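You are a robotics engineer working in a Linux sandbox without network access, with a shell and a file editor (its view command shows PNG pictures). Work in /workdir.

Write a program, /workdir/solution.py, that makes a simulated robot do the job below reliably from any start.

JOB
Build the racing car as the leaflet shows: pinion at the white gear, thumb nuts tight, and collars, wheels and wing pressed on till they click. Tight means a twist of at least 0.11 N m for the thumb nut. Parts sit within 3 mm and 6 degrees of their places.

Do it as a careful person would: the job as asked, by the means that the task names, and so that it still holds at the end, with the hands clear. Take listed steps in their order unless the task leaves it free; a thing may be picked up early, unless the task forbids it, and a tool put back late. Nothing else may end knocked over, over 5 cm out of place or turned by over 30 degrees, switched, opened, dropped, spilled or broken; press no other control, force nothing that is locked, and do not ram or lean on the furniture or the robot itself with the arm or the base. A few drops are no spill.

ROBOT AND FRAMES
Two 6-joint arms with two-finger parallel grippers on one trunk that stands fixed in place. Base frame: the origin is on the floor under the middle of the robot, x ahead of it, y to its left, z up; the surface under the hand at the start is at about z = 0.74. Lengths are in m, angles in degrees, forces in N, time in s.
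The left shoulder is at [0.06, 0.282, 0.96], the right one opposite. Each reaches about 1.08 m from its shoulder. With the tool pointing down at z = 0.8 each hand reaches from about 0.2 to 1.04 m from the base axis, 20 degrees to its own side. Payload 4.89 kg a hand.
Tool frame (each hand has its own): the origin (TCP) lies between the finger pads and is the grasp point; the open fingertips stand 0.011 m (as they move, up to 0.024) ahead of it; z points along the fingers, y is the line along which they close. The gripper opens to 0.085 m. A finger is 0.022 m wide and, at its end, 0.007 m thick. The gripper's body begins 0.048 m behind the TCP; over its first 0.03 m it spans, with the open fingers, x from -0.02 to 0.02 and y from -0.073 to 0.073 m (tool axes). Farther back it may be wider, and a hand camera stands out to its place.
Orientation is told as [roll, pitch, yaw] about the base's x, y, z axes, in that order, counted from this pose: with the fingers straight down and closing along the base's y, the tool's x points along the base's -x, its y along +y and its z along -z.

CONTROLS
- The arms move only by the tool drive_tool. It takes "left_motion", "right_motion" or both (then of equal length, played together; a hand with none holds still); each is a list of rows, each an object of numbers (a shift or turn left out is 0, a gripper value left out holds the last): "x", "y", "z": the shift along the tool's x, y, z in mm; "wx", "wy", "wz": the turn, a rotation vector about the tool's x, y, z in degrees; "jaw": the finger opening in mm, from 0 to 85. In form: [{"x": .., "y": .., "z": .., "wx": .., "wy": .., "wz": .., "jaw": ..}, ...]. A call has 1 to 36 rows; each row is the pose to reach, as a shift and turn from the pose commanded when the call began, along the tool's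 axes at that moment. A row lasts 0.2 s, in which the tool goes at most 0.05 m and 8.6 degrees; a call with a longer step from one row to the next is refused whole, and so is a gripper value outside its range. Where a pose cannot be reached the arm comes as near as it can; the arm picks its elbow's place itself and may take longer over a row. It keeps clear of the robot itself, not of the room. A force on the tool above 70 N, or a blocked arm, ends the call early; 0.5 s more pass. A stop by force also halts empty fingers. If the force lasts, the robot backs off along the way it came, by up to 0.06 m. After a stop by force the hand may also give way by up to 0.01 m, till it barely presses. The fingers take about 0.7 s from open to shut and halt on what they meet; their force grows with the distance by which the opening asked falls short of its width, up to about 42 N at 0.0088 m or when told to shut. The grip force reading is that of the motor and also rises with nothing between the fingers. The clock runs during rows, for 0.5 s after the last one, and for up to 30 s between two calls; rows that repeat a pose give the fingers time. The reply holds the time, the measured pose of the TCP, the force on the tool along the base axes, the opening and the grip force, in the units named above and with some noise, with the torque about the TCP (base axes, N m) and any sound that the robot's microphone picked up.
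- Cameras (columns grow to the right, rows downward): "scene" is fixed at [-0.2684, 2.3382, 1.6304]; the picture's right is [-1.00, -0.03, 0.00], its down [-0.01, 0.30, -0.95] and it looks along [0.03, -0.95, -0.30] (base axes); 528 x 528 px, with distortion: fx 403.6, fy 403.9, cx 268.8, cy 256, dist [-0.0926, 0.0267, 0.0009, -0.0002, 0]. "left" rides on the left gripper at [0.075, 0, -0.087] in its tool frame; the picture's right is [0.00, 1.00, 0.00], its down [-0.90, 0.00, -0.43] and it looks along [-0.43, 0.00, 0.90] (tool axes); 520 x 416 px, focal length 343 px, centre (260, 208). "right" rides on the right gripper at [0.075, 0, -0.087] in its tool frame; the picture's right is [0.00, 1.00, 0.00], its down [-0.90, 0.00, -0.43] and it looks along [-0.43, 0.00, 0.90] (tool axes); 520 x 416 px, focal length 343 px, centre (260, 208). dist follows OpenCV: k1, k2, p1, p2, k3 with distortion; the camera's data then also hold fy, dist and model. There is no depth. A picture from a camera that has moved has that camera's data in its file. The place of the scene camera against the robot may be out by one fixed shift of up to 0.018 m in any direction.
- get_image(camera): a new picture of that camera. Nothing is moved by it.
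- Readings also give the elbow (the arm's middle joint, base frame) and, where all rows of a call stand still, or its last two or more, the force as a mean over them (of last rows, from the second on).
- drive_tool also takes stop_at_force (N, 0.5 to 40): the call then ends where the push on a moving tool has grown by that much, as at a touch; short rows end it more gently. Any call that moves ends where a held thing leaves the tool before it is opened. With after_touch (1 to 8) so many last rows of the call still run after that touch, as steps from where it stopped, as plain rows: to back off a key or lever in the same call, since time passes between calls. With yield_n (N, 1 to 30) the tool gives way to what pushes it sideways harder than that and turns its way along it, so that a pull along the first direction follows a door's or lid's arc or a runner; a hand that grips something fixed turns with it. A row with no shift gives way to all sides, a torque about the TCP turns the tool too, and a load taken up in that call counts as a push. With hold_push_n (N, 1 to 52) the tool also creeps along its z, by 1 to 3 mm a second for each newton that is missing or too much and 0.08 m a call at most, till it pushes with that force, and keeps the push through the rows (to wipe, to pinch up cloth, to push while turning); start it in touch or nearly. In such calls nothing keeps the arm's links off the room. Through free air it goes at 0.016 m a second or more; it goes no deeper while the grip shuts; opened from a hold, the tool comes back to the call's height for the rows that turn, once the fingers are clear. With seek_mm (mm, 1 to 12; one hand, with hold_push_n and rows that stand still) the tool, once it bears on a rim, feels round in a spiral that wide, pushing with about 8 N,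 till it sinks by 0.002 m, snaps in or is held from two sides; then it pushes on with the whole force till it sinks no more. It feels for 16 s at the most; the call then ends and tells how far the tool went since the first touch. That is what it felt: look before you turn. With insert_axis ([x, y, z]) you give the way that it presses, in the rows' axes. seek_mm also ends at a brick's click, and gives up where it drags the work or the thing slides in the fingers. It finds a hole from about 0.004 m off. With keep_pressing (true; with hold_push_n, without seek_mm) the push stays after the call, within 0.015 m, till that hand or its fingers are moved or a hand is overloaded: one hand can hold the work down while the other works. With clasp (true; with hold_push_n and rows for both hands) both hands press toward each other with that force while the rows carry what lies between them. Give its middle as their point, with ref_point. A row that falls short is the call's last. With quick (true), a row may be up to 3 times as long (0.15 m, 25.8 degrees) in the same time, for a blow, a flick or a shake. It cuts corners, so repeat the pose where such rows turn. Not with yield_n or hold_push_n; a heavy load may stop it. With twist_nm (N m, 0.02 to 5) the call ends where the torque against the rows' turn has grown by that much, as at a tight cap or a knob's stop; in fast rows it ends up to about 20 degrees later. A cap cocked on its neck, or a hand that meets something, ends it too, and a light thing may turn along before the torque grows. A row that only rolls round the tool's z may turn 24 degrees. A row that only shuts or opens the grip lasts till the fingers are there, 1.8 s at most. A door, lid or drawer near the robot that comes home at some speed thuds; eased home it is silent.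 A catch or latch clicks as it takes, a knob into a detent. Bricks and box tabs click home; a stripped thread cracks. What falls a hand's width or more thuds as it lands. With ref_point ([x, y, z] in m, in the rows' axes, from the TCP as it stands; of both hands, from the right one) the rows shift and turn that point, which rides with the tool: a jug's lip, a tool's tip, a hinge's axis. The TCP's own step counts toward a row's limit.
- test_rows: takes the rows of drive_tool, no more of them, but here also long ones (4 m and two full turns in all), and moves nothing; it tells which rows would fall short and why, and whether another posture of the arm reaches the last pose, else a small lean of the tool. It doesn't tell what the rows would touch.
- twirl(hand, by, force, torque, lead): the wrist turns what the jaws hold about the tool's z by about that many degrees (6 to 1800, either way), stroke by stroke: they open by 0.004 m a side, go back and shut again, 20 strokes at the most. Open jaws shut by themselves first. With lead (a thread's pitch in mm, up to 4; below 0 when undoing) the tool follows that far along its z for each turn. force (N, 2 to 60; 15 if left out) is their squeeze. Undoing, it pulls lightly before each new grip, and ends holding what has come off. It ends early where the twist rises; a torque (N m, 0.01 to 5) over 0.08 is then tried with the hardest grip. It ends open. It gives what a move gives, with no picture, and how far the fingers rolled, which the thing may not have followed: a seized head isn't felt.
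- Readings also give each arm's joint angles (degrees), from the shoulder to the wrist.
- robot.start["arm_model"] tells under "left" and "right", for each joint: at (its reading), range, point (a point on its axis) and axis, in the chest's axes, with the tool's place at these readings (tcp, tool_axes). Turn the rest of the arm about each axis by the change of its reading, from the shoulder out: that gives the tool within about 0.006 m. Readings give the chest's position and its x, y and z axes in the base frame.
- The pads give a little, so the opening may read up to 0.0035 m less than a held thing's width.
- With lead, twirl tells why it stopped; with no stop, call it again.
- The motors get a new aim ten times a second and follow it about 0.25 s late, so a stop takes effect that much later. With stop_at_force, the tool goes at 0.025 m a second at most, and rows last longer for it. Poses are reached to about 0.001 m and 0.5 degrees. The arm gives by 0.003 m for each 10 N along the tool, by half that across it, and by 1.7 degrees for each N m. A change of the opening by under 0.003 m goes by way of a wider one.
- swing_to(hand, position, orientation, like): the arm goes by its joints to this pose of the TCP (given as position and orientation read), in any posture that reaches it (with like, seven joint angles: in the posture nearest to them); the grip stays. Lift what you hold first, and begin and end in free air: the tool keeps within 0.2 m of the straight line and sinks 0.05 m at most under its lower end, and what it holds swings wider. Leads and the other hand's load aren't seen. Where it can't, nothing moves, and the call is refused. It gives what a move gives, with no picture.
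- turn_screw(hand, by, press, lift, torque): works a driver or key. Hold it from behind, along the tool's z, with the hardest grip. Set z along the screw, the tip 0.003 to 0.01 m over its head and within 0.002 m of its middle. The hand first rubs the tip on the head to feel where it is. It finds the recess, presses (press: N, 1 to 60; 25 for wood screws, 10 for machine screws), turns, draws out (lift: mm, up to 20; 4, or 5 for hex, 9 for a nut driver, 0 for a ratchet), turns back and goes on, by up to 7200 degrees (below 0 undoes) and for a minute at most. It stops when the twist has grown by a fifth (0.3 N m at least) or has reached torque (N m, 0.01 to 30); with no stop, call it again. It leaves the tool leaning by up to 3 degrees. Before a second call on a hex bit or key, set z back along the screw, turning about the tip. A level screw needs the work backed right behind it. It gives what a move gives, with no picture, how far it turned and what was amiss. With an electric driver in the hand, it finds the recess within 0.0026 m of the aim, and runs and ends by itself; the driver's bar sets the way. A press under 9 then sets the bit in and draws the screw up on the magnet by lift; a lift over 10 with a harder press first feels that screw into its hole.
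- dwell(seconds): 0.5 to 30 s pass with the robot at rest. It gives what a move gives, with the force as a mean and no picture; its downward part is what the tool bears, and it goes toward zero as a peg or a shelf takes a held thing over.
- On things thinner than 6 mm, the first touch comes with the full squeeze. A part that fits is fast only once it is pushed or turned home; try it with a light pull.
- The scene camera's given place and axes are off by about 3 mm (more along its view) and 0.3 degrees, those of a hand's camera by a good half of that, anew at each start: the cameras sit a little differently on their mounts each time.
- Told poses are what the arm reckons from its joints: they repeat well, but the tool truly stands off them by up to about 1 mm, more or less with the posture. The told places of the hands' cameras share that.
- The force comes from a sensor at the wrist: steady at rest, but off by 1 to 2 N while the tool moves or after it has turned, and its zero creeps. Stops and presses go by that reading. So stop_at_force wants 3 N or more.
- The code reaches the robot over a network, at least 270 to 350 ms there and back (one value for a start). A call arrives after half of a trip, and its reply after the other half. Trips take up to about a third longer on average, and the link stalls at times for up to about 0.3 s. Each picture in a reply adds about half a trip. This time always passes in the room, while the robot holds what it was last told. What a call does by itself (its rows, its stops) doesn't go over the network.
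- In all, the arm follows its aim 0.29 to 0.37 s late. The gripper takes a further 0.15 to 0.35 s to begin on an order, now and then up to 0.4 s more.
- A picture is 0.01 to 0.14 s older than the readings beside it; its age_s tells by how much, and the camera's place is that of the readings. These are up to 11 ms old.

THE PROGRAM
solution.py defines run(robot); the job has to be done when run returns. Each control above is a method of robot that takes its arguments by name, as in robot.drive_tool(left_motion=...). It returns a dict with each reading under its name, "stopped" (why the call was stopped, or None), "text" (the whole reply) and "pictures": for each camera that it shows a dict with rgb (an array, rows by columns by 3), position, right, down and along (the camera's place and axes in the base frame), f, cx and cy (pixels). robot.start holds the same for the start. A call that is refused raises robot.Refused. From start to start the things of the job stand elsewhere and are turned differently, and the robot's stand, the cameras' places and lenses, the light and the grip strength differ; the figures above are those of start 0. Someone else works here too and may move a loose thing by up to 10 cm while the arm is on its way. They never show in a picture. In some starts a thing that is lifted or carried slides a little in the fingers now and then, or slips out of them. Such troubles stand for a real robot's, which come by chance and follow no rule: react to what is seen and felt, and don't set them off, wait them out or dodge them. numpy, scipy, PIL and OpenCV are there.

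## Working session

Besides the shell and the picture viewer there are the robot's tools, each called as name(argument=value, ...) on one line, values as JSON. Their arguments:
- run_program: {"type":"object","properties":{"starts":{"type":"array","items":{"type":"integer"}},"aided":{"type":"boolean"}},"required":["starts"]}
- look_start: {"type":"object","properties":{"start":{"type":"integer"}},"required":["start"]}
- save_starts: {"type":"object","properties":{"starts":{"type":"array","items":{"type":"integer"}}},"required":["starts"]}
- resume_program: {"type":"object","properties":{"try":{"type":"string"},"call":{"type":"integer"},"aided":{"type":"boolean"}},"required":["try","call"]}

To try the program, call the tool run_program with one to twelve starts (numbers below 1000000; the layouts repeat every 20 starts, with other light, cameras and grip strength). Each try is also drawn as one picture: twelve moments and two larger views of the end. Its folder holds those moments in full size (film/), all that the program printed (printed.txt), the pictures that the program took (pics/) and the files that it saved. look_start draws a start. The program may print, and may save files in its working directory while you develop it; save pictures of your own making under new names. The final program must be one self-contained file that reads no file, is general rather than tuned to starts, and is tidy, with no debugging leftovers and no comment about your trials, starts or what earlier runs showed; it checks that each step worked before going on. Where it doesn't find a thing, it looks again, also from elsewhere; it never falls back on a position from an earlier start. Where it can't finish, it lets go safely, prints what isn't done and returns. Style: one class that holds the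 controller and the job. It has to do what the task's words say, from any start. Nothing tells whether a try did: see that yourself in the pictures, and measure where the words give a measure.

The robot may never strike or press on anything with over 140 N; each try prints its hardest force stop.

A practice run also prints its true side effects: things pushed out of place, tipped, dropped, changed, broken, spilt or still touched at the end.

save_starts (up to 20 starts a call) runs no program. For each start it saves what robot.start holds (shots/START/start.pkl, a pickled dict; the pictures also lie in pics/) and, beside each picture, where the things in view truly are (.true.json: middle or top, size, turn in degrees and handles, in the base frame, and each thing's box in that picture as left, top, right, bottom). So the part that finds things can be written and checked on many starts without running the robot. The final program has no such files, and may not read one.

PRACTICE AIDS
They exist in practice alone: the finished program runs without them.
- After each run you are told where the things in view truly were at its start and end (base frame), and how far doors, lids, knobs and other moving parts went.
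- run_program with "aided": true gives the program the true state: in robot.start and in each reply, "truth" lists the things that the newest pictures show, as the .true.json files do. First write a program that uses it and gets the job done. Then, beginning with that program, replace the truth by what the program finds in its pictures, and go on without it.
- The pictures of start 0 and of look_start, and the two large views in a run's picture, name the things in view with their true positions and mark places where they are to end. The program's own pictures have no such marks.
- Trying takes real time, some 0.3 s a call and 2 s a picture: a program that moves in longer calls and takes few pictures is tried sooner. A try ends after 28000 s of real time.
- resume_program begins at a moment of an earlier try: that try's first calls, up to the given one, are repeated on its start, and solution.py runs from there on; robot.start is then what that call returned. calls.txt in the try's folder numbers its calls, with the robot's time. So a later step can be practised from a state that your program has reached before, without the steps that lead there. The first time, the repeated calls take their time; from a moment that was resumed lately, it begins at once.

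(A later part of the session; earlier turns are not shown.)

```bash
cd /workdir && ls && wc -l src/*.py && cat mk.sh && cat dev_base.py && cat dev_clumsy2.py
```

```text
__pycache__
a.txt
b.txt
ba.py
base.py
bias.py
col.py
dev1.py
dev2.py
dev_base.py
dev_clumsy.py
dev_clumsy2.py
dev_torque.py
drops.py
dv.py
e1.py
ed.py
fin.py
fit_ch.py
fit_f.py
fit_p.py
inh.py
jam.py
mk.sh
mont.py
mounts.npy
o.png
old
pics
pj.sh
runs
shots
solution.py
src
src_012
src_014
src_018
src_021
st.sh
start0
stops.py
t1.py
t10.py
t11.py
t12.py
t13.py
t14.py
t15.py
t16.py
t17.py
t18.py
t19.py
t2.py
t20.py
t21.py
t22.py
t23.py
t24.py
t3.py
t4.py
t4a.txt
t4b.txt
t5.py
t6.py
t7.py
t8.pkl
t8.py
t9.py
truth.py
u.py
v
whites.pkl
  202 src/a_geo.py
  133 src/b_models.py
  441 src/c_vision.py
  366 src/d_plan.py
  474 src/e_job.py
 1616 total
#!/bin/sh
cd /workdir; cat src/[a-y]_*.py "$@" > solution.py; python -m py_compile solution.py


import pickle, time, traceback
np.set_printoptions(suppress=True, precision=1, linewidth=250, legacy='1.25')
KN={'electric motor':'motor','steering servo':'servo','radio receiver':'receiver','speed controller':'controller','flat battery':'battery','battery brace':'brace','foam bumper':'bumper','rear wing':'wing','thumb nut':'nut','post collar':'collar','narrow foam wheel':'narrow','wide foam wheel':'wide'}
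def six(T): return np.r_[T[:3,3],rotation_vector(T)].round(1)
LOG=open('log.txt','w')
def log(*a): print(*a,file=LOG,flush=True)
def spy(name,show):
    f=globals()[name]
    def g(*a,**k):
        r=f(*a,**k);s=show(r,*a,**k)
        if s: log('  ',name,s)
        return r
    globals()[name]=g
spy('find_askew',lambda r,v,k,p,o:str([(round(float(s),2),six(P).round().tolist()) for s,P in sorted(r,key=first,reverse=True)[:2]]))
spy('find_in_hand',lambda r,v,sh,T,ih:f'{(r-ih)[:3,3]} {rotation_vector(r@inverse(ih))} {agreement(v,sh,T@r)[0]:.2f}')
class Dev(CarBuilder):
    n=0;truth=None;events=()
    def call(self, control, **a):
        super().call(control, **a); self.n+=1
        h=a.get('hand') or ('left' if 'left_motion' in a else 'right'); l=self.state
        std=('position','orientation','contact_force','moment','gripper_width','grip_force','joint angles','elbow')
        ex={k:(v[:150] if isinstance(v,str) else v) for k,v in l.items() if k not in('pictures','truth','text','time_s','chest position','chest axes','arm_model') and not any(k==x+'_'+b for x in HANDS for b in std) and 'joints allow' not in k and 'mean force' not in k and v is not None}
        if 'as much as was asked' in ex.get('stopped',''): ex['stopped']='touch '+ex['stopped'][11:17]
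        if 'left the tool' in ex.get('stopped',''): self.note('DROP')
        o={k:v for k,v in a.items() if 'motion' not in k and k!='hand'}
        log(f"     #{self.n} t={l['time_s']} {control[:5]} {h[0]} {len(a.get(h+'_motion',[]))} {list(o.values()) or ''} p={self.loc(self.tool(h))} F={np.array(l[h+'_contact_force'])} w={self.jaw(h):.1f} {ex or ''}")
    def loc(self,T): return T[:3,3] if self.car is None else apply(inverse(self.car),T[:3,3])
    def note(self,s): self.events+=(s,);log('  !!',s)
    def photo(self, hand):
        r=self.robot.get_image(camera=hand); self.n+=1; self.truth=r.get('truth')
        pc=r['pictures'][hand]
        pickle.dump(dict(pic=pc,hand=hand,tool=self.tool(hand),jaw=self.jaw(hand),cameras=self.cameras,car=self.car,truth=self.truth,in_hand=self.grip and self.grip.in_hand,
                         chocks=[c[1] for c in self.chocks],parts=[(p.kind.name,p.pose,p.known,p.step and [s is p.step for s in STEPS].index(True)) for p in self.parts]),open(f'v{self.n:03d}.pkl','wb'))
        log(f'     #{self.n} photo {hand}')
        return pc
    def tell(self,part,pose=None):
        pose=part.pose if pose is None else pose
        c=[t for t in self.truth or [] if KN.get(t['name'])==part.kind.name]
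        if not c or pose is None: return ''
        t=min(c,key=lambda t:np.linalg.norm(np.array(t['centre'])*1000-pose[:3,3]))
        mid=apply(pose,np.array({'motor':(5.7,0,0),'servo':(0,-3,2.3),'brace':(0,0,3)}.get(part.kind.name,(0,0,0.))))
        return f"true-est {np.array(t['centre'])*1000-mid} yaw {t['yaw']}/{heading(pose[:3,0]):.1f} tilt {t['tilt']}"
    def take_stock(self):
        r=super().take_stock();log('car',self.car[:3,3],heading(self.car[:3,0]),[(p.kind.name,p.known and self.loc(p.pose)[:2].round().tolist()) for p in self.parts]);return r
    def complete(self,step):
        log('==',step.kind.name);self.events=();r=super().complete(step)
        if self.events or not r: print(step.kind.name,'ok' if r else 'FAILED',' '.join(k+(str(n) if n>1 else '') for k,n in ((k,len(list(g))) for k,g in itertools.groupby(self.events))))
        return r
    def search(self,part,*a):
        r=super().search(part,*a);self.note('search' if r else 'search-failed');log('   found',r and six(inverse(self.car)@part.pose),self.tell(part));return r
    def refine(self,part,view):
        old=part.pose;r=super().refine(part,view)
        log('   refine',r,six(inverse(old)@part.pose),f'{verdict([view],part.kind.shape,part.pose,self.things(part)):.2f}',self.tell(part))
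        if not r: self.note('gone')
        return r
    def pick(self,part,g):
        log('   grip',g.hand,f'cost {g.cost:.1f} w {g.width} slant {slant(g.tool):.0f} relay {g.relay} cam {inverse(g.in_hand)[:3,0]}',g.in_hand[:3,3])
        if g.relay: self.note('relay')
        r=super().pick(part,g)
        if not r: self.note('pick-failed')
        return r
    def push_home(self,step,seated,*a):
        p=SimpleNamespace(kind=step.kind);g=self.grip
        log('   push at',(seated@g.in_hand-self.car@step.seat)[:3,3]@self.car[:3,:3],self.tell(p,self.tool(g.hand)@g.in_hand))
        r=super().push_home(step,seated,*a);log('   pushed',r,'off',(self.tool(g.hand)-seated)[:3,3]@self.car[:3,:3])
        if not r: self.note('jam')
        return r
    def set_down(self,part):
        if self.holding() and not self.grip.relay: self.note('regrip')
        super().set_down(part)
    def twirl(self,h,by,tq):
        r=super().twirl(h,by,tq)
        if (r or tq>.2) and self.truth:
            tr=self.robot.get_image(camera=h)['truth'];self.n+=1;T=self.tool(h)
            log('   nutyaw',tq,r,self.state.get('fingers rolled'),[t['yaw'] for t in tr if t['name']=='thumb nut' and np.linalg.norm(np.array(t['centre'])*1000-T[:3,3])<40])
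        return r
    def tighten(self,seated):
        log('   gripforce',self.state[self.grip.hand+'_grip_force'])
        r=super().tighten(seated);log('   tight',r,(self.tool(self.grip.hand)-seated)[:3,3])
        if not r: self.note('not-tight')
        return r
    def sits(self,step,part,views):
        r=super().sits(step,part,views)
        shape, others = part.kind.shape, self.things(part)
        car = fit(views, CHASSIS, self.car, (1.5, 1.5, 0.7, 0.1, 0.1, 0.3), self.things()[3:])
        pose = fit(views, shape, car @ step.seat, (2, 2, 1, 3, 3, 3), others, reach=5)
        log('   sits',r,six(inverse(car@step.seat)@pose),f'{verdict(views,shape,pose,others):.2f}',self.tell(part))
        if not r: self.note('not-seated')
        return r
def run(robot):
    try: Dev(robot).build()
    except Exception: print(traceback.format_exc()[-900:])
    log('cpu',time.process_time())

class Clumsy(Dev):
    def mount(self,step,part,fussy):
        if getattr(part,'dropped',False): return super().mount(step,part,fussy)
        part.dropped=True;g=self.grip;h=g.hand
        goal=shift(z=10)@shift(*(-(step.entry+8)*(self.car[:3,:3]@step.way)))@self.car@step.seat@inverse(g.in_hand)
        path=plan_route(h,self.tool(h),goal,loads_of(g),self.things(),24)
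        k=int(self.rng.integers(1,len(path)))
        if step.kind.name=='wing': k=2
        self.drive(h,path[:k+1])
        if step.kind.name=='wing':
            T=self.tool(h);self.drive(h,between(T,shift(z=40)@T@turn(x=float(self.rng.choice([-45,45]))),20,7))
        self.set_jaw(h,g.width+10);self.set_jaw(h,0);self.note('thrown')
        return False
    def build(self):
        self.take_stock();self.rng=np.random.default_rng(int(self.car[0,3]*100))
        for i in (0,1,2,3,4,5,6,8,9,11,13,15): self.complete(STEPS[i])
def run(robot):
    try: Clumsy(robot).build()
    except Exception: print(traceback.format_exc()[-900:])
ATTEMPTS=7
```

```bash
cd /workdir && sed -n 1,520p src/e_job.py
```

```text
# ---------------------------------------------------------------- the job

STATIONS = [(720, 300, 1080, -15), (640, 280, 1060, 0), (440, 330, 1060, 0), (480, 90, 1060, 0)]
PUSHES = 14
ATTEMPTS = 16


class CarBuilder:
    """Drives the two arms through the leaflet's steps."""

    def __init__(self, robot):
        self.robot = robot
        self.state = robot.start
        self.cameras = {}
        self.overview = []
        self.car = None
        self.fixtures = []
        self.chocks = []
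        self.parts = []
        self.grip = None
        self.clicked = False

    # ---- readings and moves

    def tool(self, hand):
        pose = shift(*np.multiply(self.state[hand + "_position"], 1000))
        pose[:3, :3] = Rotation.from_euler("xyz", self.state[hand + "_orientation"], degrees=True).as_matrix()
        return pose @ DOWN

    def jaw(self, hand):
        return self.state[hand + "_gripper_width"] * 1000

    def holding(self):
        return bool(self.grip) and abs(self.jaw(self.grip.hand) - self.grip.width) < 4

    def things(self, without=None):
        """All that is known to stand on the bench, as (shape, pose) pairs; the chassis comes first."""
        return self.fixtures + [(part.kind.shape, part.pose) for part in self.parts
                                if part.known and part is not without]

    def call(self, control, **arguments):
        try:
            self.state = getattr(self.robot, control)(**arguments)
        except self.robot.Refused as refusal:
            self.state = {**self.state, "stopped": str(refusal), "heard": None}
        heard = str(self.state.get("heard"))
        if "snap" in heard or "pop" in heard:
            self.clicked = heard.rfind("snap") > heard.rfind("pop")

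    def drive(self, hand, poses, jaw=None, **options):
        """Moves the tool through the poses; tells whether it got there without a stop."""
        for start in range(0, len(poses), 36):
            moves = inverse(self.tool(hand)) @ np.array(poses[start:start + 36])
            rows = [dict(zip(("x", "y", "z", "wx", "wy", "wz"), map(float, (*move[:3, 3], *rotation_vector(move)))),
                         **({} if jaw is None else {"jaw": float(jaw)})) for move in moves]
            self.call("drive_tool", **{hand + "_motion": rows}, **options)
            if self.state["stopped"]:
                return False
        return True

    def line(self, hand, goal, step=5, jaw=None, force=10):
        """A straight move that ends at a touch."""
        return self.drive(hand, between(self.tool(hand), goal, step, 5) + [goal], jaw, stop_at_force=force)

    def set_jaw(self, hand, jaw):
        self.drive(hand, [self.tool(hand)] * 2, jaw)

    def travel(self, hand, goal):
        """Goes to the goal over everything on the bench; an empty hand opens on its way."""
        if self.holding() and self.grip.hand == hand:
            loads, step, jaw = loads_of(self.grip), 24, None
        else:
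            loads, step, jaw = [(gripper_shape(OPEN), np.eye(4))], 42, OPEN
        return self.drive(hand, plan_route(hand, self.tool(hand), goal, loads, self.things(), step), jaw)

    def park(self, hand):
        goal = shift(380, 470 * SIDES[hand], 1040) @ DOWN
        if gap(self.tool(hand), goal)[0] > 20:
            self.travel(hand, goal)

    def standoff(self, hand, tool):
        """The pose behind a grip from which the open hand sees the part."""
        for back in (65, 85, 110, 140):
            pose = within_reach(hand, tool @ shift(z=-back))
            if finger_room(pose, (OPEN, OPEN), self.things()) > 3:
                break
        return pose

    def withdraw(self, hand, jaw):
        """Opens the fingers so far and draws them back."""
        self.grip = None
        self.set_jaw(hand, jaw)
        tool = self.tool(hand)
        for force in (10, 20):
            if self.line(hand, tool @ shift(z=-25), force=force):
                break
        self.drive(hand, between(self.tool(hand), self.standoff(hand, tool), 15, 5))

    # ---- looking

    def photo(self, hand):
        return self.robot.get_image(camera=hand)["pictures"][hand]

    def look(self, hand):
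        mount, white = self.cameras[hand]
        return make_view(self.photo(hand), self.tool(hand), mount, self.jaw(hand), white)

    def look_from(self, hand, tool):
        self.park(HANDS[hand == "left"])
        self.travel(hand, tool)
        return self.look(hand)

    def look_around(self, part, place, reach, views=()):
        """The views given, and two more, each from a new side, of a place where the part may be."""
        views = list(views)
        for _ in range(2):
            stance = plan_look(place, reach, self.things(part), [view.pose[:3, 3] for view in views])
            if stance:
                views.append(self.look_from(*stance))
        return views

    def survey(self, offset=0):
        """Pictures the whole bench with both hands; the first time, it also calibrates their cameras."""
        self.overview = []
        for hand in HANDS:
            shots = [] if hand in self.cameras else [(self.robot.start["pictures"][hand], self.tool(hand))]
            for x, y, z, pitch in STATIONS:
                self.travel(hand, shift(x, (y + offset) * SIDES[hand], z) @ turn(y=pitch) @ DOWN)
                shots.append((self.photo(hand), self.tool(hand)))
            if hand not in self.cameras:
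                pictures = [picture for picture, _ in shots]
                self.cameras[hand] = find_mount(pictures[1:]), bench_white(pictures)
            mount, white = self.cameras[hand]
            self.overview += [make_view(picture, tool, mount, OPEN, white) for picture, tool in shots]
            self.park(hand)

    def take_stock(self):
        """Finds the chassis, and as many of the parts as the first pictures show."""
        for offset in (0, -70, 70):
            self.survey(offset)
            score, car = find_car(self.overview)
            if score > 0.2:
                break
        else:
            return False
        self.car, self.fixtures = car, [(shape, car) for shape in (CHASSIS, STAND, LEAFLETS)]
        self.parts = [SimpleNamespace(kind=step.kind, pose=None, known=False, views=[], step=None) for step in STEPS]
        for _, rivals in itertools.groupby(KINDS.values(), lambda kind: kind.keys):
            found = [(score, pose, kind) for kind in rivals
                     for score, pose in find_parts(self.overview, kind, kind.rests[:1], self.things(), self.near_car)]
            for _, pose, kind in sorted(found, key=first, reverse=True):
                missing = [part for part in self.parts if part.kind is kind and not part.known]
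                if missing and not any(overlap(kind.shape, pose, *thing) for thing in self.things()):
                    self.locate(missing[0], pose, self.overview)
        self.chocks = [(CHOCK, part.pose) for part in self.parts if part.known and part.kind.is_wheel]
        return True

    def near_car(self, place):
        return abs(apply(inverse(self.car), place)[0]) < 450

    def search(self, part):
        """Looks for a part where it was last, then all over the bench, and then on and under the car."""
        last, views = (self.car if part.pose is None else part.pose)[:3, 3], []

        def wanted(place):
            return self.near_car(place) or np.linalg.norm(place - last) < 160

        sides = [apply(self.car, np.array([60 * side, -40, -20])) for side in (-1, 1)]
        for place in (last, None, *sides, None):
            if place is None:
                for hand in HANDS:
                    self.park(hand)
                self.survey(-70 if len(views) < 5 else 70)
                views += self.overview
                found = find_parts(views, part.kind, part.kind.rests, self.things(), wanted)
            else:
                place, close = np.r_[place[:2], PLATE_Z + 10], []
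                for _ in range(2):
                    close = self.look_around(part, place, 250, close)
                found = find_parts(close, part.kind, part.kind.rests, self.things(), wanted)
                if all(score < 1.5 * part.kind.least for score, _ in found):
                    found += [(0.85 * score, pose) for score, pose in find_askew(close, part.kind, place, self.things())]
                views += close
            if found:
                found = [(score, righted(part.kind, pose)) for score, pose in found]
                self.locate(part, max(found, key=lambda pair: pair[0] * (1.15 if pair[1][2, 2] > 0.7 else 1))[1], views)
                return True
        return False

    def refine(self, part, view):
        """Takes a loose part's pose from a close view, helped by earlier ones; tells whether it is still there."""
        shape, place, others = part.kind.shape, part.pose[:3, 3], self.things(part)
        found = poses_near([view], view, shape, [(shift(*-place[:2]) @ part.pose, 360)], place, others)
        score, pose = max(found, key=first)
        views = [view]
        if gap(pose, part.pose)[0] < 9:
            views += part.views
            best = views if visible_edges(view, shape, pose, others)[2] < 0.75 else [view]
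            poses = [fit(best, shape, start, (2, 2, 0, 0, 0, 4), others) for start in (pose, part.pose)]
            close = [view] + [other for other in part.views if gap(other.pose, pose)[0] < 280]
            if verdict(close, shape, poses[1], others) > 0.85 * verdict(close, shape, poses[0], others):
                poses.sort(key=lambda pose: -verdict(views, shape, pose, others))
            pose = poses[0]
        part.known = score > part.kind.least
        if part.known:
            self.locate(part, pose, views)
        return part.known

    def locate(self, part, pose, views):
        """Notes where a loose part lies, and the views that show it there."""
        pose = righted(part.kind, pose, part.pose[:3, 2] if part.known else EZ)
        if part.kind.is_wheel:
            pose = facing_right(views, part.kind.shape, pose, part.pose if part.known else pose, self.things(part))
        part.pose, part.known, part.views = pose, True, views

    def sits(self, step, part, views):
        """Whether the views show the part at its seat."""
        shape, others = part.kind.shape, self.things(part)
        car = fit(views, CHASSIS, self.car, (1.5, 1.5, 0.7, 0.1, 0.1, 0.3), self.things()[3:])
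        pose = fit(views, shape, car @ step.seat, (2, 2, 1, 3, 3, 3), others, reach=5)
        off, angle = gap(pose, car @ step.seat)
        return verdict(views, shape, pose, others) > 0.7 * part.kind.least and off < 3 and angle < 5

    # ---- handling

    def spare_poses(self, part, rest):
        """Poses on free spots of the bench in which to put a part down."""
        place = part.pose[:3, 3]
        spots = [place]
        for spot in free_spots(self.overview, (place + self.car[:3, 3]) / 2, part.kind.shape.radius,
                               self.things() + self.chocks):
            if self.near_car(spot) and all(np.linalg.norm(spot - other) > 90 for other in spots):
                spots.append(spot)
            if len(spots) > 2:
                break
        return [shift(*spot[:2]) @ turn(z=yaw) @ rest for spot in spots[1:] for yaw in range(0, 360, 45)]

    def plan(self, step, part, present):
        """A grip that takes the part to the step's seat, or else to a spot where it lies better."""
        kind, grip = part.kind, None
        others = self.things(part) + [chock for chock in self.chocks if gap(chock[1], part.pose)[0] > 15]
        if step:
            steepest = 2 if step.fastening == "screw" else STEEPEST
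            grip = plan_grip(kind, part.pose, [self.car @ step.seat], others, steepest, present=present)
        ups = (part.pose @ kind.symmetries)[:, 2, :3]
        for rest in kind.stages[:np.max(ups @ kind.stages[:, 2, :3].T, 0).argmax() + 1]:
            if not grip:
                goals = self.spare_poses(part, rest)
                grip = goals and plan_grip(kind, part.pose, goals, others, relay=True, present=present)
        return grip

    def aim(self, step, part):
        """Brings a hand over the part and looks till the grip suits what is seen; gives that grip, or None."""
        present, eyes = None, []
        for _ in range(4):
            grip = self.plan(step, part, present)
            if grip and present and present[0] == grip.hand and gap(present[1], grip.tool)[1] < 25:
                return grip
            if grip:
                present = grip.hand, self.standoff(grip.hand, grip.tool)
            else:
                present = None if eyes else plan_look(part.pose[:3, 3], 200, self.things(part), eyes)
            if not present:
                break
            view = self.look_from(*present)
            eyes.append(view.pose[:3, 3])
            if not self.refine(part, view):
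                break
        return None

    def make_room(self, part):
        """Moves the nearest loose part away from one that can't be got at."""
        near = [(gap(other.pose, part.pose)[0], other) for other in self.parts
                if other.known and not other.step and other is not part]
        length, neighbour = min(near, key=first, default=(np.inf, None))
        if length > 110:
            part.known = False
            return
        grip = self.aim(None, neighbour)
        if grip and self.pick(neighbour, grip):
            self.set_down(neighbour)

    def pick(self, part, grip):
        """Takes the part and draws it out from under whatever overhangs it."""
        hand = grip.hand
        self.set_jaw(hand, grip.opening)
        self.drive(hand, glide(hand, [self.tool(hand), self.standoff(hand, grip.tool), grip.tool @ shift(z=-45)], 15))
        if self.line(hand, grip.tool, force=8):
            error = inverse(self.tool(hand)) @ grip.tool
            grip.in_hand = shift(error[0, 3], 0, error[2, 3]) @ turn(y=rotation_vector(error)[1]) @ grip.in_hand
            self.grip = grip
            self.set_jaw(hand, 0)
        if not self.holding():
            self.withdraw(hand, grip.opening)
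            return False
        part.known, part.views = False, []
        if not (self.drive(hand, grip.way_out, stop_at_force=14) and self.holding()):
            self.let_go(part)
            return False
        return True

    def let_go(self, part):
        """Notes where the part is left, or where it was when it slipped, and draws the hand back."""
        grip = self.grip
        part.pose, part.known = self.tool(grip.hand) @ grip.in_hand, self.holding()
        self.withdraw(grip.hand, grip.width + 5)

    def set_down(self, part):
        """Puts the held part on a free spot."""
        grip, hand, others = self.grip, self.grip.hand, self.things() + self.chocks

        def trouble(pose):
            tool = pose @ inverse(grip.in_hand)
            return effort(hand, tool) - finger_room(tool, (grip.width, grip.width + 5), others)

        if self.holding():
            goals = [grip.goal] if grip.relay else self.spare_poses(part, part.kind.stages[0])
            goal = min(goals or [part.pose], key=trouble)
            tool = goal @ inverse(grip.in_hand)
            if self.travel(hand, shift(z=25) @ tool) and self.line(hand, shift(z=5) @ tool, force=8):
                self.line(hand, shift(z=-9) @ tool, 1, force=4)
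        self.let_go(part)
        if part.known:
            part.pose = goal @ turn(x=180 * grip.upside_down)
            part.known = any(np.allclose(goal[2], rest[2], atol=0.01) for rest, _ in part.kind.rests)

    def push_home(self, step, seated):
        """Feeds the held part along its way, towards this tool pose; tells whether it went on.

        Where the part is stopped on a lead-in, it goes on from where that has steered it.
        """
        hand, way = self.grip.hand, self.car[:3, :3] @ step.way
        home = step.entry - 2.7 if step.fastening == "screw" else np.clip(0.3 * step.entry, 2.2, 3.2)

        def at(short):
            return shift(*(-short * way)) @ seated

        def shortfall():
            return (seated - self.tool(hand))[:3, 3] @ way

        self.clicked = False
        depths = [step.entry + 2.5]
        while depths[-1] > (0.3 if step.fastening == "click" else -2):
            depths.append(depths[-1] - (2 if 5 < depths[-1] < step.entry - 7 else 0.8))
        if not self.line(hand, at(depths[0]), force=8):
            return False
        for force in [max(3, 0.6 * step.force)] + 7 * [step.force]:
            before = shortfall()
            self.drive(hand, [at(short) for short in depths if short < before], stop_at_force=force)
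            if self.clicked or not (self.holding() and home < shortfall() < before - 0.1):
                break
            steered = (self.tool(hand) - seated)[:3, 3] + 0.4 * np.clip(self.state[hand + "_contact_force"], -1.2, 1.2)
            seated = shift(*(steered - (steered @ way) * way)) @ seated
        if step.fastening == "click":
            for beyond in np.arange(0.8, 1.6 + 0.3 * step.force, 0.8):
                if self.holding() and shortfall() < home and not self.clicked:
                    self.line(hand, at(-beyond), 0.8, force=12)
        return self.clicked or (self.holding() and shortfall() < home)

    def twirl(self, hand, by, torque):
        """Turns a nut along its thread; tells whether the twist rose to this torque."""
        self.call("twirl", hand=hand, by=by, torque=torque, lead=PITCH if by > 0 else -PITCH)
        return "torque asked" in str(self.state["stopped"])

    def tighten(self, seated):
        """Runs the thumb nut down its stud; tells whether it came tight on the brace, and else takes it off.

        A nut that has slid right down has not taken the thread.
        The wrist reads more twist than the nut bears, so a snug nut is turned on to a firmer twist.
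        """
        hand, rolled = self.grip.hand, 0
        stud, top = (self.tool(hand) @ self.grip.in_hand)[:2, 3], self.tool(hand)[2, 3]
        if top < seated[2, 3] + 3:
            return False
        for by in (240, 900, 900, 900, 900, 900):
            snug = self.twirl(hand, by, SNUG_NM)
            rolled += self.state.get("fingers rolled", 0)
            height = max(top - PITCH * rolled / 360, seated[2, 3] + 1)
            if snug and height > seated[2, 3] + 3:
                break
            centred = shift(*(np.r_[stud, height] - self.tool(hand)[:3, 3])) @ self.tool(hand)
            if gap(self.tool(hand), centred)[0] > 0.9:
                self.line(hand, shift(z=5) @ centred)
                self.line(hand, centred, force=6)
            if snug:
                self.twirl(hand, 200, FIRM_NM)
                if self.twirl(hand, 90, SNUG_NM):
                    return True
        for _ in range(4):
            if not self.holding():
                self.twirl(hand, -900, 2 * FIRM_NM)
        return False

    def mount(self, step, part, fussy):
        """Carries the held part to the car, fits it there and lets go; tells whether it went on.

        If fussy, it isn't tried with a part that has slid far in the fingers.
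        A two-faced part that goes on but doesn't come fast is upside down.
        """
        grip, hand, taken = self.grip, self.grip.hand, self.grip.in_hand
        way = self.car[:3, :3] @ step.way
        back = shift(*(-(step.entry + 8) * way))
        if not (self.travel(hand, shift(z=10) @ back @ self.car @ step.seat @ inverse(taken)) and self.holding()):
            return False
        views, misses = [], []
        for _ in range(PUSHES):
            tool = self.tool(hand)
            views.append(self.look(hand))
            grip.in_hand = find_in_hand(views[-1], grip.shape, tool, grip.in_hand)
            if fussy and max(gap(grip.in_hand, taken)) > 4.5:
                break
            hiding = [(grip.shape, tool @ grip.in_hand)] + self.things()[3:]
            seat = fit(views[-3:], CHASSIS, self.car, (1.5, 1.5, 0.5, 0.1, 0.1, 0.3), hiding, reach=4) @ step.seat
            across = np.array([tool[:3, 1], np.cross(way, tool[:3, 1])])
            nudge = next_try([across @ (miss - seat[:3, 3]) for miss in misses]) @ across
            seated = shift(*nudge) @ seat @ inverse(grip.in_hand)
            if not (misses or self.line(hand, back @ seated, force=8)):
                break
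            on = self.push_home(step, seated)
            if on and (self.tighten(seated) if step.fastening == "screw" else self.clicked or not step.fastening):
                self.withdraw(hand, max(self.jaw(hand), grip.width + 5))
                part.pose, part.known = self.car @ step.seat, True
                return True
            misses.append((self.tool(hand) @ grip.in_hand)[:3, 3])
            grip.upside_down = on and step.kind.two_faced
            if not (self.holding() and self.line(hand, back @ seated, force=20)) or grip.upside_down:
                break
        return False

    def inspect(self, step, part, views):
        """Whether the part sits right, by these views or else by some more from close by."""
        part.known = (self.sits(step, part, views)
                      or self.sits(step, part, self.look_around(part, part.pose[:3, 3], 200)))
        part.step = step if part.known else None
        return part.known

    def complete(self, step):
        """Does one step of the leaflet, starting it again after whatever goes wrong."""
        seat = self.car @ step.seat
        for attempt in range(ATTEMPTS):
            part = min((part for part in self.parts if part.kind is step.kind and not part.step),
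                       key=lambda part: gap(part.pose, seat)[0] if part.known else 0)
            if not (part.known or self.search(part)):
                return False
            if not step.fastening and gap(part.pose, seat)[0] < 2 and self.sits(step, part, part.views):
                part.step = step
                return True
            grip = self.aim(step, part)
            if part.known and not grip:
                self.make_room(part)
            if not (grip and self.pick(part, grip)):
                continue
            if not grip.relay and self.mount(step, part, attempt < ATTEMPTS / 2):
                if self.inspect(step, part, [self.look(grip.hand)]):
                    return True
            elif self.grip:
                self.set_down(part)
        return False

    def build(self):
        if not self.take_stock():
            print("Not done: the chassis was not found.")
            return
        for step in STEPS:
            if not self.complete(step):
                break
        for hand in HANDS:
            self.park(hand)
        missing = [part.kind.name for part in self.parts if not part.step]
        print("Not fitted: " + ", ".join(missing) if missing else "The car is built.")


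def run(robot):
    CarBuilder(robot).build()
```

```bash
cd /workdir && cat src/a_geo.py src/b_models.py
```

```text
"""Builds the 1:12 racing car of the leaflet with two arms and their hand cameras.

Lengths are in mm and angles in degrees.  A pose is a 4 x 4 matrix.  The car's frame has
its origin on top of the chassis plate, x towards the white gear, y to the rear, z up.
"""
import functools
import heapq
import itertools
from types import SimpleNamespace

import cv2
import numpy as np
from scipy.spatial import ConvexHull
from scipy.spatial.transform import Rotation

HANDS = ("left", "right")
EX, EY, EZ = np.eye(3)


# ---------------------------------------------------------------- poses

def shift(x=0.0, y=0.0, z=0.0):
    pose = np.eye(4)
    pose[:3, 3] = x, y, z
    return pose


def turn(x=0.0, y=0.0, z=0.0):
    """The turn by the rotation vector (x, y, z)."""
    pose = np.eye(4)
    pose[:3, :3] = cv2.Rodrigues(np.radians([x, y, z]))[0]
    return pose


def inverse(pose):
    out = np.eye(4)
    out[:3, :3] = pose[:3, :3].T
    out[:3, 3] = -pose[:3, 3] @ pose[:3, :3]
    return out


def apply(pose, points):
    return points @ pose[:3, :3].T + pose[:3, 3]


def rotation_vector(pose):
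    return Rotation.from_matrix(pose[:3, :3]).as_rotvec(degrees=True)


def gap(a, b):
    """Distance and angle between two poses."""
    cosine = (np.sum(a[:3, :3] * b[:3, :3]) - 1) / 2
    return np.linalg.norm(a[:3, 3] - b[:3, 3]), np.degrees(np.arccos(np.clip(cosine, -1, 1)))


def between(a, b, step, swing):
    """Evenly spaced poses after a, up to and including b."""
    length, angle = gap(a, b)
    count = int(np.ceil(max(length / step, angle / swing, 1)))
    move = inverse(a) @ b
    vector = rotation_vector(move)
    return [a @ shift(*(move[:3, 3] * k / count)) @ turn(*(vector * k / count))
            for k in range(1, count + 1)]


def heading(vector):
    return np.degrees(np.arctan2(vector[1], vector[0]))


# ---------------------------------------------------------------- solid models

def box(xs, ys, zs, colour):
    return np.array(list(itertools.product(xs, ys, zs)), float), colour


def prism(outline, axis, ends, colour):
    """A convex outline in the two other axes, drawn out along one axis."""
    return np.vstack([np.insert(np.array(outline, float), axis, end, 1) for end in ends]), colour


def lathe(centre, axis, profile, colour):
    """A convex body of revolution; the profile lists (place along the axis, radius)."""
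    sides = 32 if max(radius for _, radius in profile) > 5 else 16
    angles = np.arange(sides) * 2 * np.pi / sides
    circle = np.c_[np.cos(angles), np.sin(angles)] * (1 + 1.6 / sides ** 2)
    return np.vstack([np.insert(centre + radius * circle, axis, at, 1)
                      for at, radius in profile]), colour


def rod(centre, radius, axis, ends, colour):
    return lathe(centre, axis, [(end, radius) for end in ends], colour)


def rounded(half_x, half_y, radius):
    return [((half_x - radius + radius * np.cos(a)) * sx, (half_y - radius + radius * np.sin(a)) * sy)
            for a in np.linspace(0, np.pi / 2, 5) for sx in (-1, 1) for sy in (-1, 1)]


def mirrored(*solids, axis=0):
    flip = 1 - 2 * np.eye(3)[axis]
    return [(points * side, colour) for points, colour in solids for side in (1, flip)]


def make_shape(*solids, spacing=2.0):
    """A union of coloured convex solids, with samples of its edges and of its skin."""
    hulls = [ConvexHull(points) for points, _ in solids]
    planes = [np.unique(hull.equations.round(5), axis=0) for hull in hulls]
    shape = SimpleNamespace(solids=[points for points, _ in solids],
                            colours=np.array([colour for _, colour in solids]),
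                            planes=np.vstack(planes).astype(np.float32),
                            first_plane=np.cumsum([0] + [len(p) for p in planes[:-1]]))
    shape.corners = np.vstack(shape.solids)
    shape.radius = np.linalg.norm(shape.corners, axis=1).max()
    sample_edges(shape, hulls, spacing)
    sample_skin(shape, hulls, spacing * 1.5)
    shape.points = np.vstack([shape.skin, shape.edge[shape.edge_sharp], shape.corners])
    return shape


def sample_edges(shape, hulls, spacing):
    rows = []
    for index, hull in enumerate(hulls):
        for face, corner in itertools.product(range(len(hull.simplices)), range(3)):
            other = hull.neighbors[face, corner]
            normals = hull.equations[[face, other], :3]
            if other < face or normals[0] @ normals[1] > 0.9999:
                continue
            a, b = hull.points[np.delete(hull.simplices[face], corner)]
            length = np.linalg.norm(b - a)
            count = max(1, int(length / spacing))
            rows += [[*(a + (b - a) * (k + 0.5) / count), *((b - a) / length), *normals.ravel(), index]
                     for k in range(count)]
    rows = np.array(rows)
    alike = shape.colours[rows[:, 12].astype(int), None] == shape.colours
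    across = 0.2 * (rows[:, 6:9] - rows[:, 9:12])
    flush = np.minimum(depths(shape, rows[:, :3] + across), depths(shape, rows[:, :3] - across)) < -0.02
    rows = rows[~(flush & alike).any(1)]
    shape.edge, shape.edge_along, shape.side_a, shape.side_b = np.split(rows[:, :12], 4, axis=1)
    shape.edge_sharp = np.sum(shape.side_a * shape.side_b, 1) < 0.6


def sample_skin(shape, hulls, spacing):
    faces = np.vstack([hull.points[hull.simplices] for hull in hulls])
    normals = np.vstack([hull.equations[:, :3] for hull in hulls])
    owner = np.repeat(np.arange(len(hulls)), [len(hull.simplices) for hull in hulls])
    sides = faces[:, 1:] - faces[:, :1]
    area = np.cumsum(np.linalg.norm(np.cross(sides[:, 0], sides[:, 1]), axis=1) / 2)
    chosen = np.searchsorted(area, np.arange(0.5, area[-1] / spacing ** 2) * spacing ** 2)
    mix = np.arange(len(chosen))[:, None] * [0.7549, 0.5698] % 1
    mix = np.where(mix.sum(1, keepdims=True) > 1, 1 - mix, mix)
    points = faces[chosen, 0] + np.einsum("nk,nkd->nd", mix, sides[chosen])
    outside = distance(shape, points + 0.03 * normals[chosen]) > 0
    shape.skin, shape.skin_normal = points[outside], normals[chosen][outside]
    shape.skin_colour = shape.colours[owner[chosen][outside]]


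def depths(shape, points):
    """For each point and solid, how far the point lies outside the solid's faces."""
    heights = points.astype(np.float32) @ shape.planes[:, :3].T + shape.planes[:, 3]
    return np.maximum.reduceat(heights, shape.first_plane, axis=1)


def distance(shape, points):
    return depths(shape, points).min(1)


def lowest(shape, pose):
    return apply(pose, shape.corners)[:, 2].min()


def hides(shape, points, eye, grow=-0.04):
    """Which points the shape, grown by so much, hides from the eye."""
    normals, offsets = shape.planes[:, :3], shape.planes[:, 3] - np.float32(grow)
    near = points.astype(np.float32) @ normals.T + offsets
    slope = near - (normals @ eye.astype(np.float32) + offsets)
    cut = near / np.where(np.abs(slope) < 1e-6, np.float32(1e-6), slope)
    enter = np.maximum.reduceat(np.where(slope > -1e-6, cut, 0), shape.first_plane, axis=1)
    leave = np.minimum.reduceat(np.where(slope > -1e-6, 1, cut), shape.first_plane, axis=1)
    return (np.maximum(enter, 0) < np.minimum(leave, 1)).any(1)


def thinned(index, most):
    return index if len(index) <= most else index[np.linspace(0, len(index) - 1, most).astype(int)]


def edges_seen(shape, eye, most):
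    """Indices of edge samples that show from the eye, and which of them are outline."""
    sight = eye - shape.edge
    front_a, front_b = (np.einsum("nd,nd->n", sight, side) > 0 for side in (shape.side_a, shape.side_b))
    outline = front_a != front_b
    index = thinned(np.flatnonzero(outline | (front_a & shape.edge_sharp)), most)
    index = index[~hides(shape, shape.edge[index], eye)]
    return index, outline[index]


def skin_seen(shape, eye, most):
    sight = eye - shape.skin
    facing = np.einsum("nd,nd->n", sight, shape.skin_normal) > 0.3 * np.linalg.norm(sight, axis=1)
    index = thinned(np.flatnonzero(facing & (shape.skin_colour != ANY)), most)
    return index[~hides(shape, shape.skin[index], eye)]


# ---------------------------------------------------------------- the kit

(BLACK, GREY, WHITE, RED, ORANGE, BRASS, YELLOW, GREEN, CYAN, BLUE, PURPLE,
 BENCH, BLUE_MAT, GREEN_MAT, ANY) = range(15)

TABLE_Z = 740.0
PLATE_Z = 767.7


def rim(x, y, half_x, half_y, wall, height, colour):
    xs, ys = (x - half_x - wall, x + half_x + wall), (y - half_y - wall, y + half_y + wall)
    return [box((xs[0], xs[0] + wall), ys, (0, height), colour),
            box((xs[1] - wall, xs[1]), ys, (0, height), colour),
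            box(xs, (ys[0], ys[0] + wall), (0, height), colour),
            box(xs, (ys[1] - wall, ys[1]), (0, height), colour)]


def both_sides(outline, middle=0.0):
    return [(middle + side * a, b) for a, b in outline for side in (-1, 1)]


CHASSIS = make_shape(
    prism(both_sides([(30, -79.7), (42, -65.8), (42, 120), (14, 136)]), 2, (-2.2, 0), GREY),
    box((-30, 30), (-136, -70), (-2.2, 0), GREY),
    box((-62, 62), (0, 52), (-2.2, 0), GREY),
    *rim(0, -60, 18.8, 8.8, 2.2, 6.3, ORANGE),
    *rim(-20.8, -24, 13.8, 10.8, 2.0, 3.5, GREY),
    *rim(20.8, -24, 16.8, 14.8, 2.0, 3.5, GREY),
    *mirrored(
        box((47.3, 50.5), (14.3, 37.7), (0, 5.2), ORANGE),
        box((22, 40), (50.2, 52), (0, 5.2), ORANGE),
        box((22, 40), (0, 1.8), (0, 5.2), ORANGE),
        box((25.5, 28.5), (68, 86), (0, 10.6), ORANGE),
        prism(both_sides([(13.7, 0), (13.7, 12), (11.2, 21.9), (5, 25.4)], 105), 0, (40, 45), ORANGE),
        rod((55, 26), 2.4, 2, (0, 32.7), ANY),
        lathe((22, -122), 2, [(0, 3), (36.6, 3), (37.6, 2.2)], WHITE),
        prism([(14, -103), (14, -79), (53, -87), (53, -95)], 2, (0, 4), BLACK),
        prism([(20, 4), (26, 4), (49, 16), (49, 22), (20, 7)], 1, (-94.5, -87.5), BLACK),
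        box((48, 55.5), (-95.8, -86.2), (3, 21.7), BLACK),
        rod((51.5, -91), 2.3, 2, (21.7, 29), ANY),
        rod((-91, 15), 2.6, 0, (55.5, 70.7), ANY),
        rod((105, 15), 2.6, 0, (45, 60), ANY)),
    *[prism([(80 + side * y, z) for y, z in [(7, 0), (7, 2), (20, 12.2), (20, 0)]], 0, (-21, 21), ORANGE)
      for side in (-1, 1)],
    box((-21, 21), (71, 89), (0, 2), ORANGE),
    rod((105, 15), 3, 0, (-40, 40), BLACK),
    rod((105, 15), 17.8, 0, (29.4, 35.6), WHITE),
    box((-6.7, 6.7), (121.7, 134.7), (0, 42), BLACK),
    box((-4, 4), (124.2, 132.2), (42, 52.2), ANY),
    spacing=3.0)

STAND = make_shape(box((-62, 62), (-29, 81), (-28, -24), WHITE), box((-52, 52), (-11, 63), (-24, 6), WHITE), spacing=8.0)
LEAFLETS = make_shape(*[prism([(184, 0), (325, 244), (355, 244), (386, 0)], 0, ends, WHITE)
                        for ends in ((-236, 236), (490, 700))], spacing=12.0)
CHOCK = make_shape(box((-24, 24), (-16, 16), (-25, -19), WHITE), spacing=4.0)


def wheel_shape(half):
    return make_shape(lathe((0, 0), 0, [(-half, 20.4), (1.5 - half, 21.9), (half - 1.5, 21.9), (half, 20.4)], BLACK),
                      rod((0, 0), 17.6, 0, (-half - 0.1, half + 0.1), YELLOW))


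SHAPES = dict(
    motor=make_shape(
        *mirrored(rod((0, 0), 17.85, 0, (17.5, 24), BLACK)),
        rod((0, 0), 17.85, 0, (-17.5, 17.5), PURPLE),
        rod((0, 0), 6.7, 0, (29.4, 35.4), BRASS)),
    controller=make_shape(
        prism(rounded(16, 14, 1.5), 2, (-10, 3), BLUE),
        prism(rounded(12.5, 12.5, 2), 2, (3, 10.2), BLACK), spacing=1.5),
    receiver=make_shape(
        prism(rounded(12.9, 9.9, 1.5), 2, (-7.3, 7.3), GREEN),
        box((-6.7, 7), (-5.7, 1.8), (7, 7.4), ANY),
        *[box((x - 1.9, x + 1.9), (4.6, 8.4), (7, 7.4), ANY) for x in (-7.5, -2.5, 2.5, 7.5)], spacing=1.5),
    servo=make_shape(
        box((-17.6, 17.6), (-7.6, 7.6), (-13, -5.6), BLACK),
        box((-17.6, 17.6), (-7.6, 7.6), (-5.6, 6), RED),
        box((-17.6, 17.6), (-7.6, 7.6), (6, 12.9), BLACK),
        prism(np.add(rounded(4, 9.1, 3.5), (8.8, -4.8)), 2, (15.3, 17.5), WHITE), spacing=1.5),
    battery=make_shape(
        prism(rounded(46.6, 23.6, 2.5), 2, (-9, 8.9), ANY),
        prism(rounded(46.4, 23.4, 2.5), 2, (8, 9), WHITE)),
    brace=make_shape(
        prism(rounded(64, 8, 5.2), 2, (-2.5, 2.3), RED),
        prism(rounded(21.9, 6.9, 2.5), 2, (2.3, 8.5), RED),
        *mirrored(rod((55, 0), 3, 2, (-2.6, 2.4), ANY))),
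    nut=make_shape(rod((0, 0), 8.15, 2, (-5, 5), BRASS), rod((0, 0), 2.6, 2, (-5.1, 5.1), ANY), spacing=1.0),
    bumper=make_shape(
        prism(rounded(48, 14, 8), 2, (-7.4, 7.4), GREY),
        *mirrored(rod((22, 0), 3.5, 2, (-7.5, 7.5), BLACK))),
    collar=make_shape(rod((0, 0), 6.9, 2, (-4.1, 4.1), CYAN), rod((0, 0), 3.6, 2, (-4.2, 4.2), ANY), spacing=1.0),
    narrow=wheel_shape(12.9),
    wide=wheel_shape(18.9),
    wing=make_shape(
        *mirrored(prism([(-17.3, -13), (17.3, -13), (17.3, 13), (13, 13), (-17.3, 7.2)], 0, (55, 57), WHITE)),
        prism([(-16, 3.5), (-16, 1.5), (3, 3), (3, 5)], 0, (-55, 55), RED),
        prism([(14.6, 10.9), (14.6, 8.9), (3, 3), (3, 5)], 0, (-55, 55), RED),
        box((-6.6, 6.6), (-7, 6.2), (-12.8, 3), ANY)),
)


# ---------------------------------------------------------------- the robot

OPEN = 85
CAMERA = shift(75, 0, -87) @ turn(y=-25.48) @ turn(z=90)


def tip_depth(jaw):
    """How far the fingertips stand ahead of the TCP at this opening."""
    return np.sqrt(57.2 ** 2 - (jaw / 2 - 6) ** 2) - 32.7


def finger_solids(inner, tip):
    pad = [(x, z + tip - 20) for x, z in rounded(10.9, 20, 4.6) if z > 0] + both_sides([(11.05, tip - 37.5)])
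    back = np.add([(5, -6), (11.7, -6), (13.7, -11), (13.7, -36), (5, -36)], (inner, tip))
    return mirrored(prism(pad, 1, (inner, inner + 6.7), BLACK), prism(back, 0, (-6.65, 6.65), BLACK), axis=1)


@functools.lru_cache(maxsize=None)
def gripper_shape(jaw):
    inner, tip = jaw / 2, tip_depth(jaw)
    linkage = [(inner + 1, tip - 37), (inner + 14, tip - 37), (inner + 32, tip - 48), (62 + 0.13 * jaw, -78),
               (50, -100), (12, -100), (inner, tip - 52)]
    return make_shape(*finger_solids(inner, tip),
                      *mirrored(prism(linkage, 0, (-13.5, 13.5), BLACK), axis=1),
                      box((-20, 20), (-inner - 14, inner + 14), (-80, tip - 50), BLACK),
                      prism(rounded(40, 44, 30), 2, (-300, -76), BLACK),
                      box((-56, 97), (-24, 24), (-122, -85), BLACK), spacing=8.0)


OPEN_FINGERS = make_shape(*finger_solids(42.86, 11.43), spacing=1.5)
```

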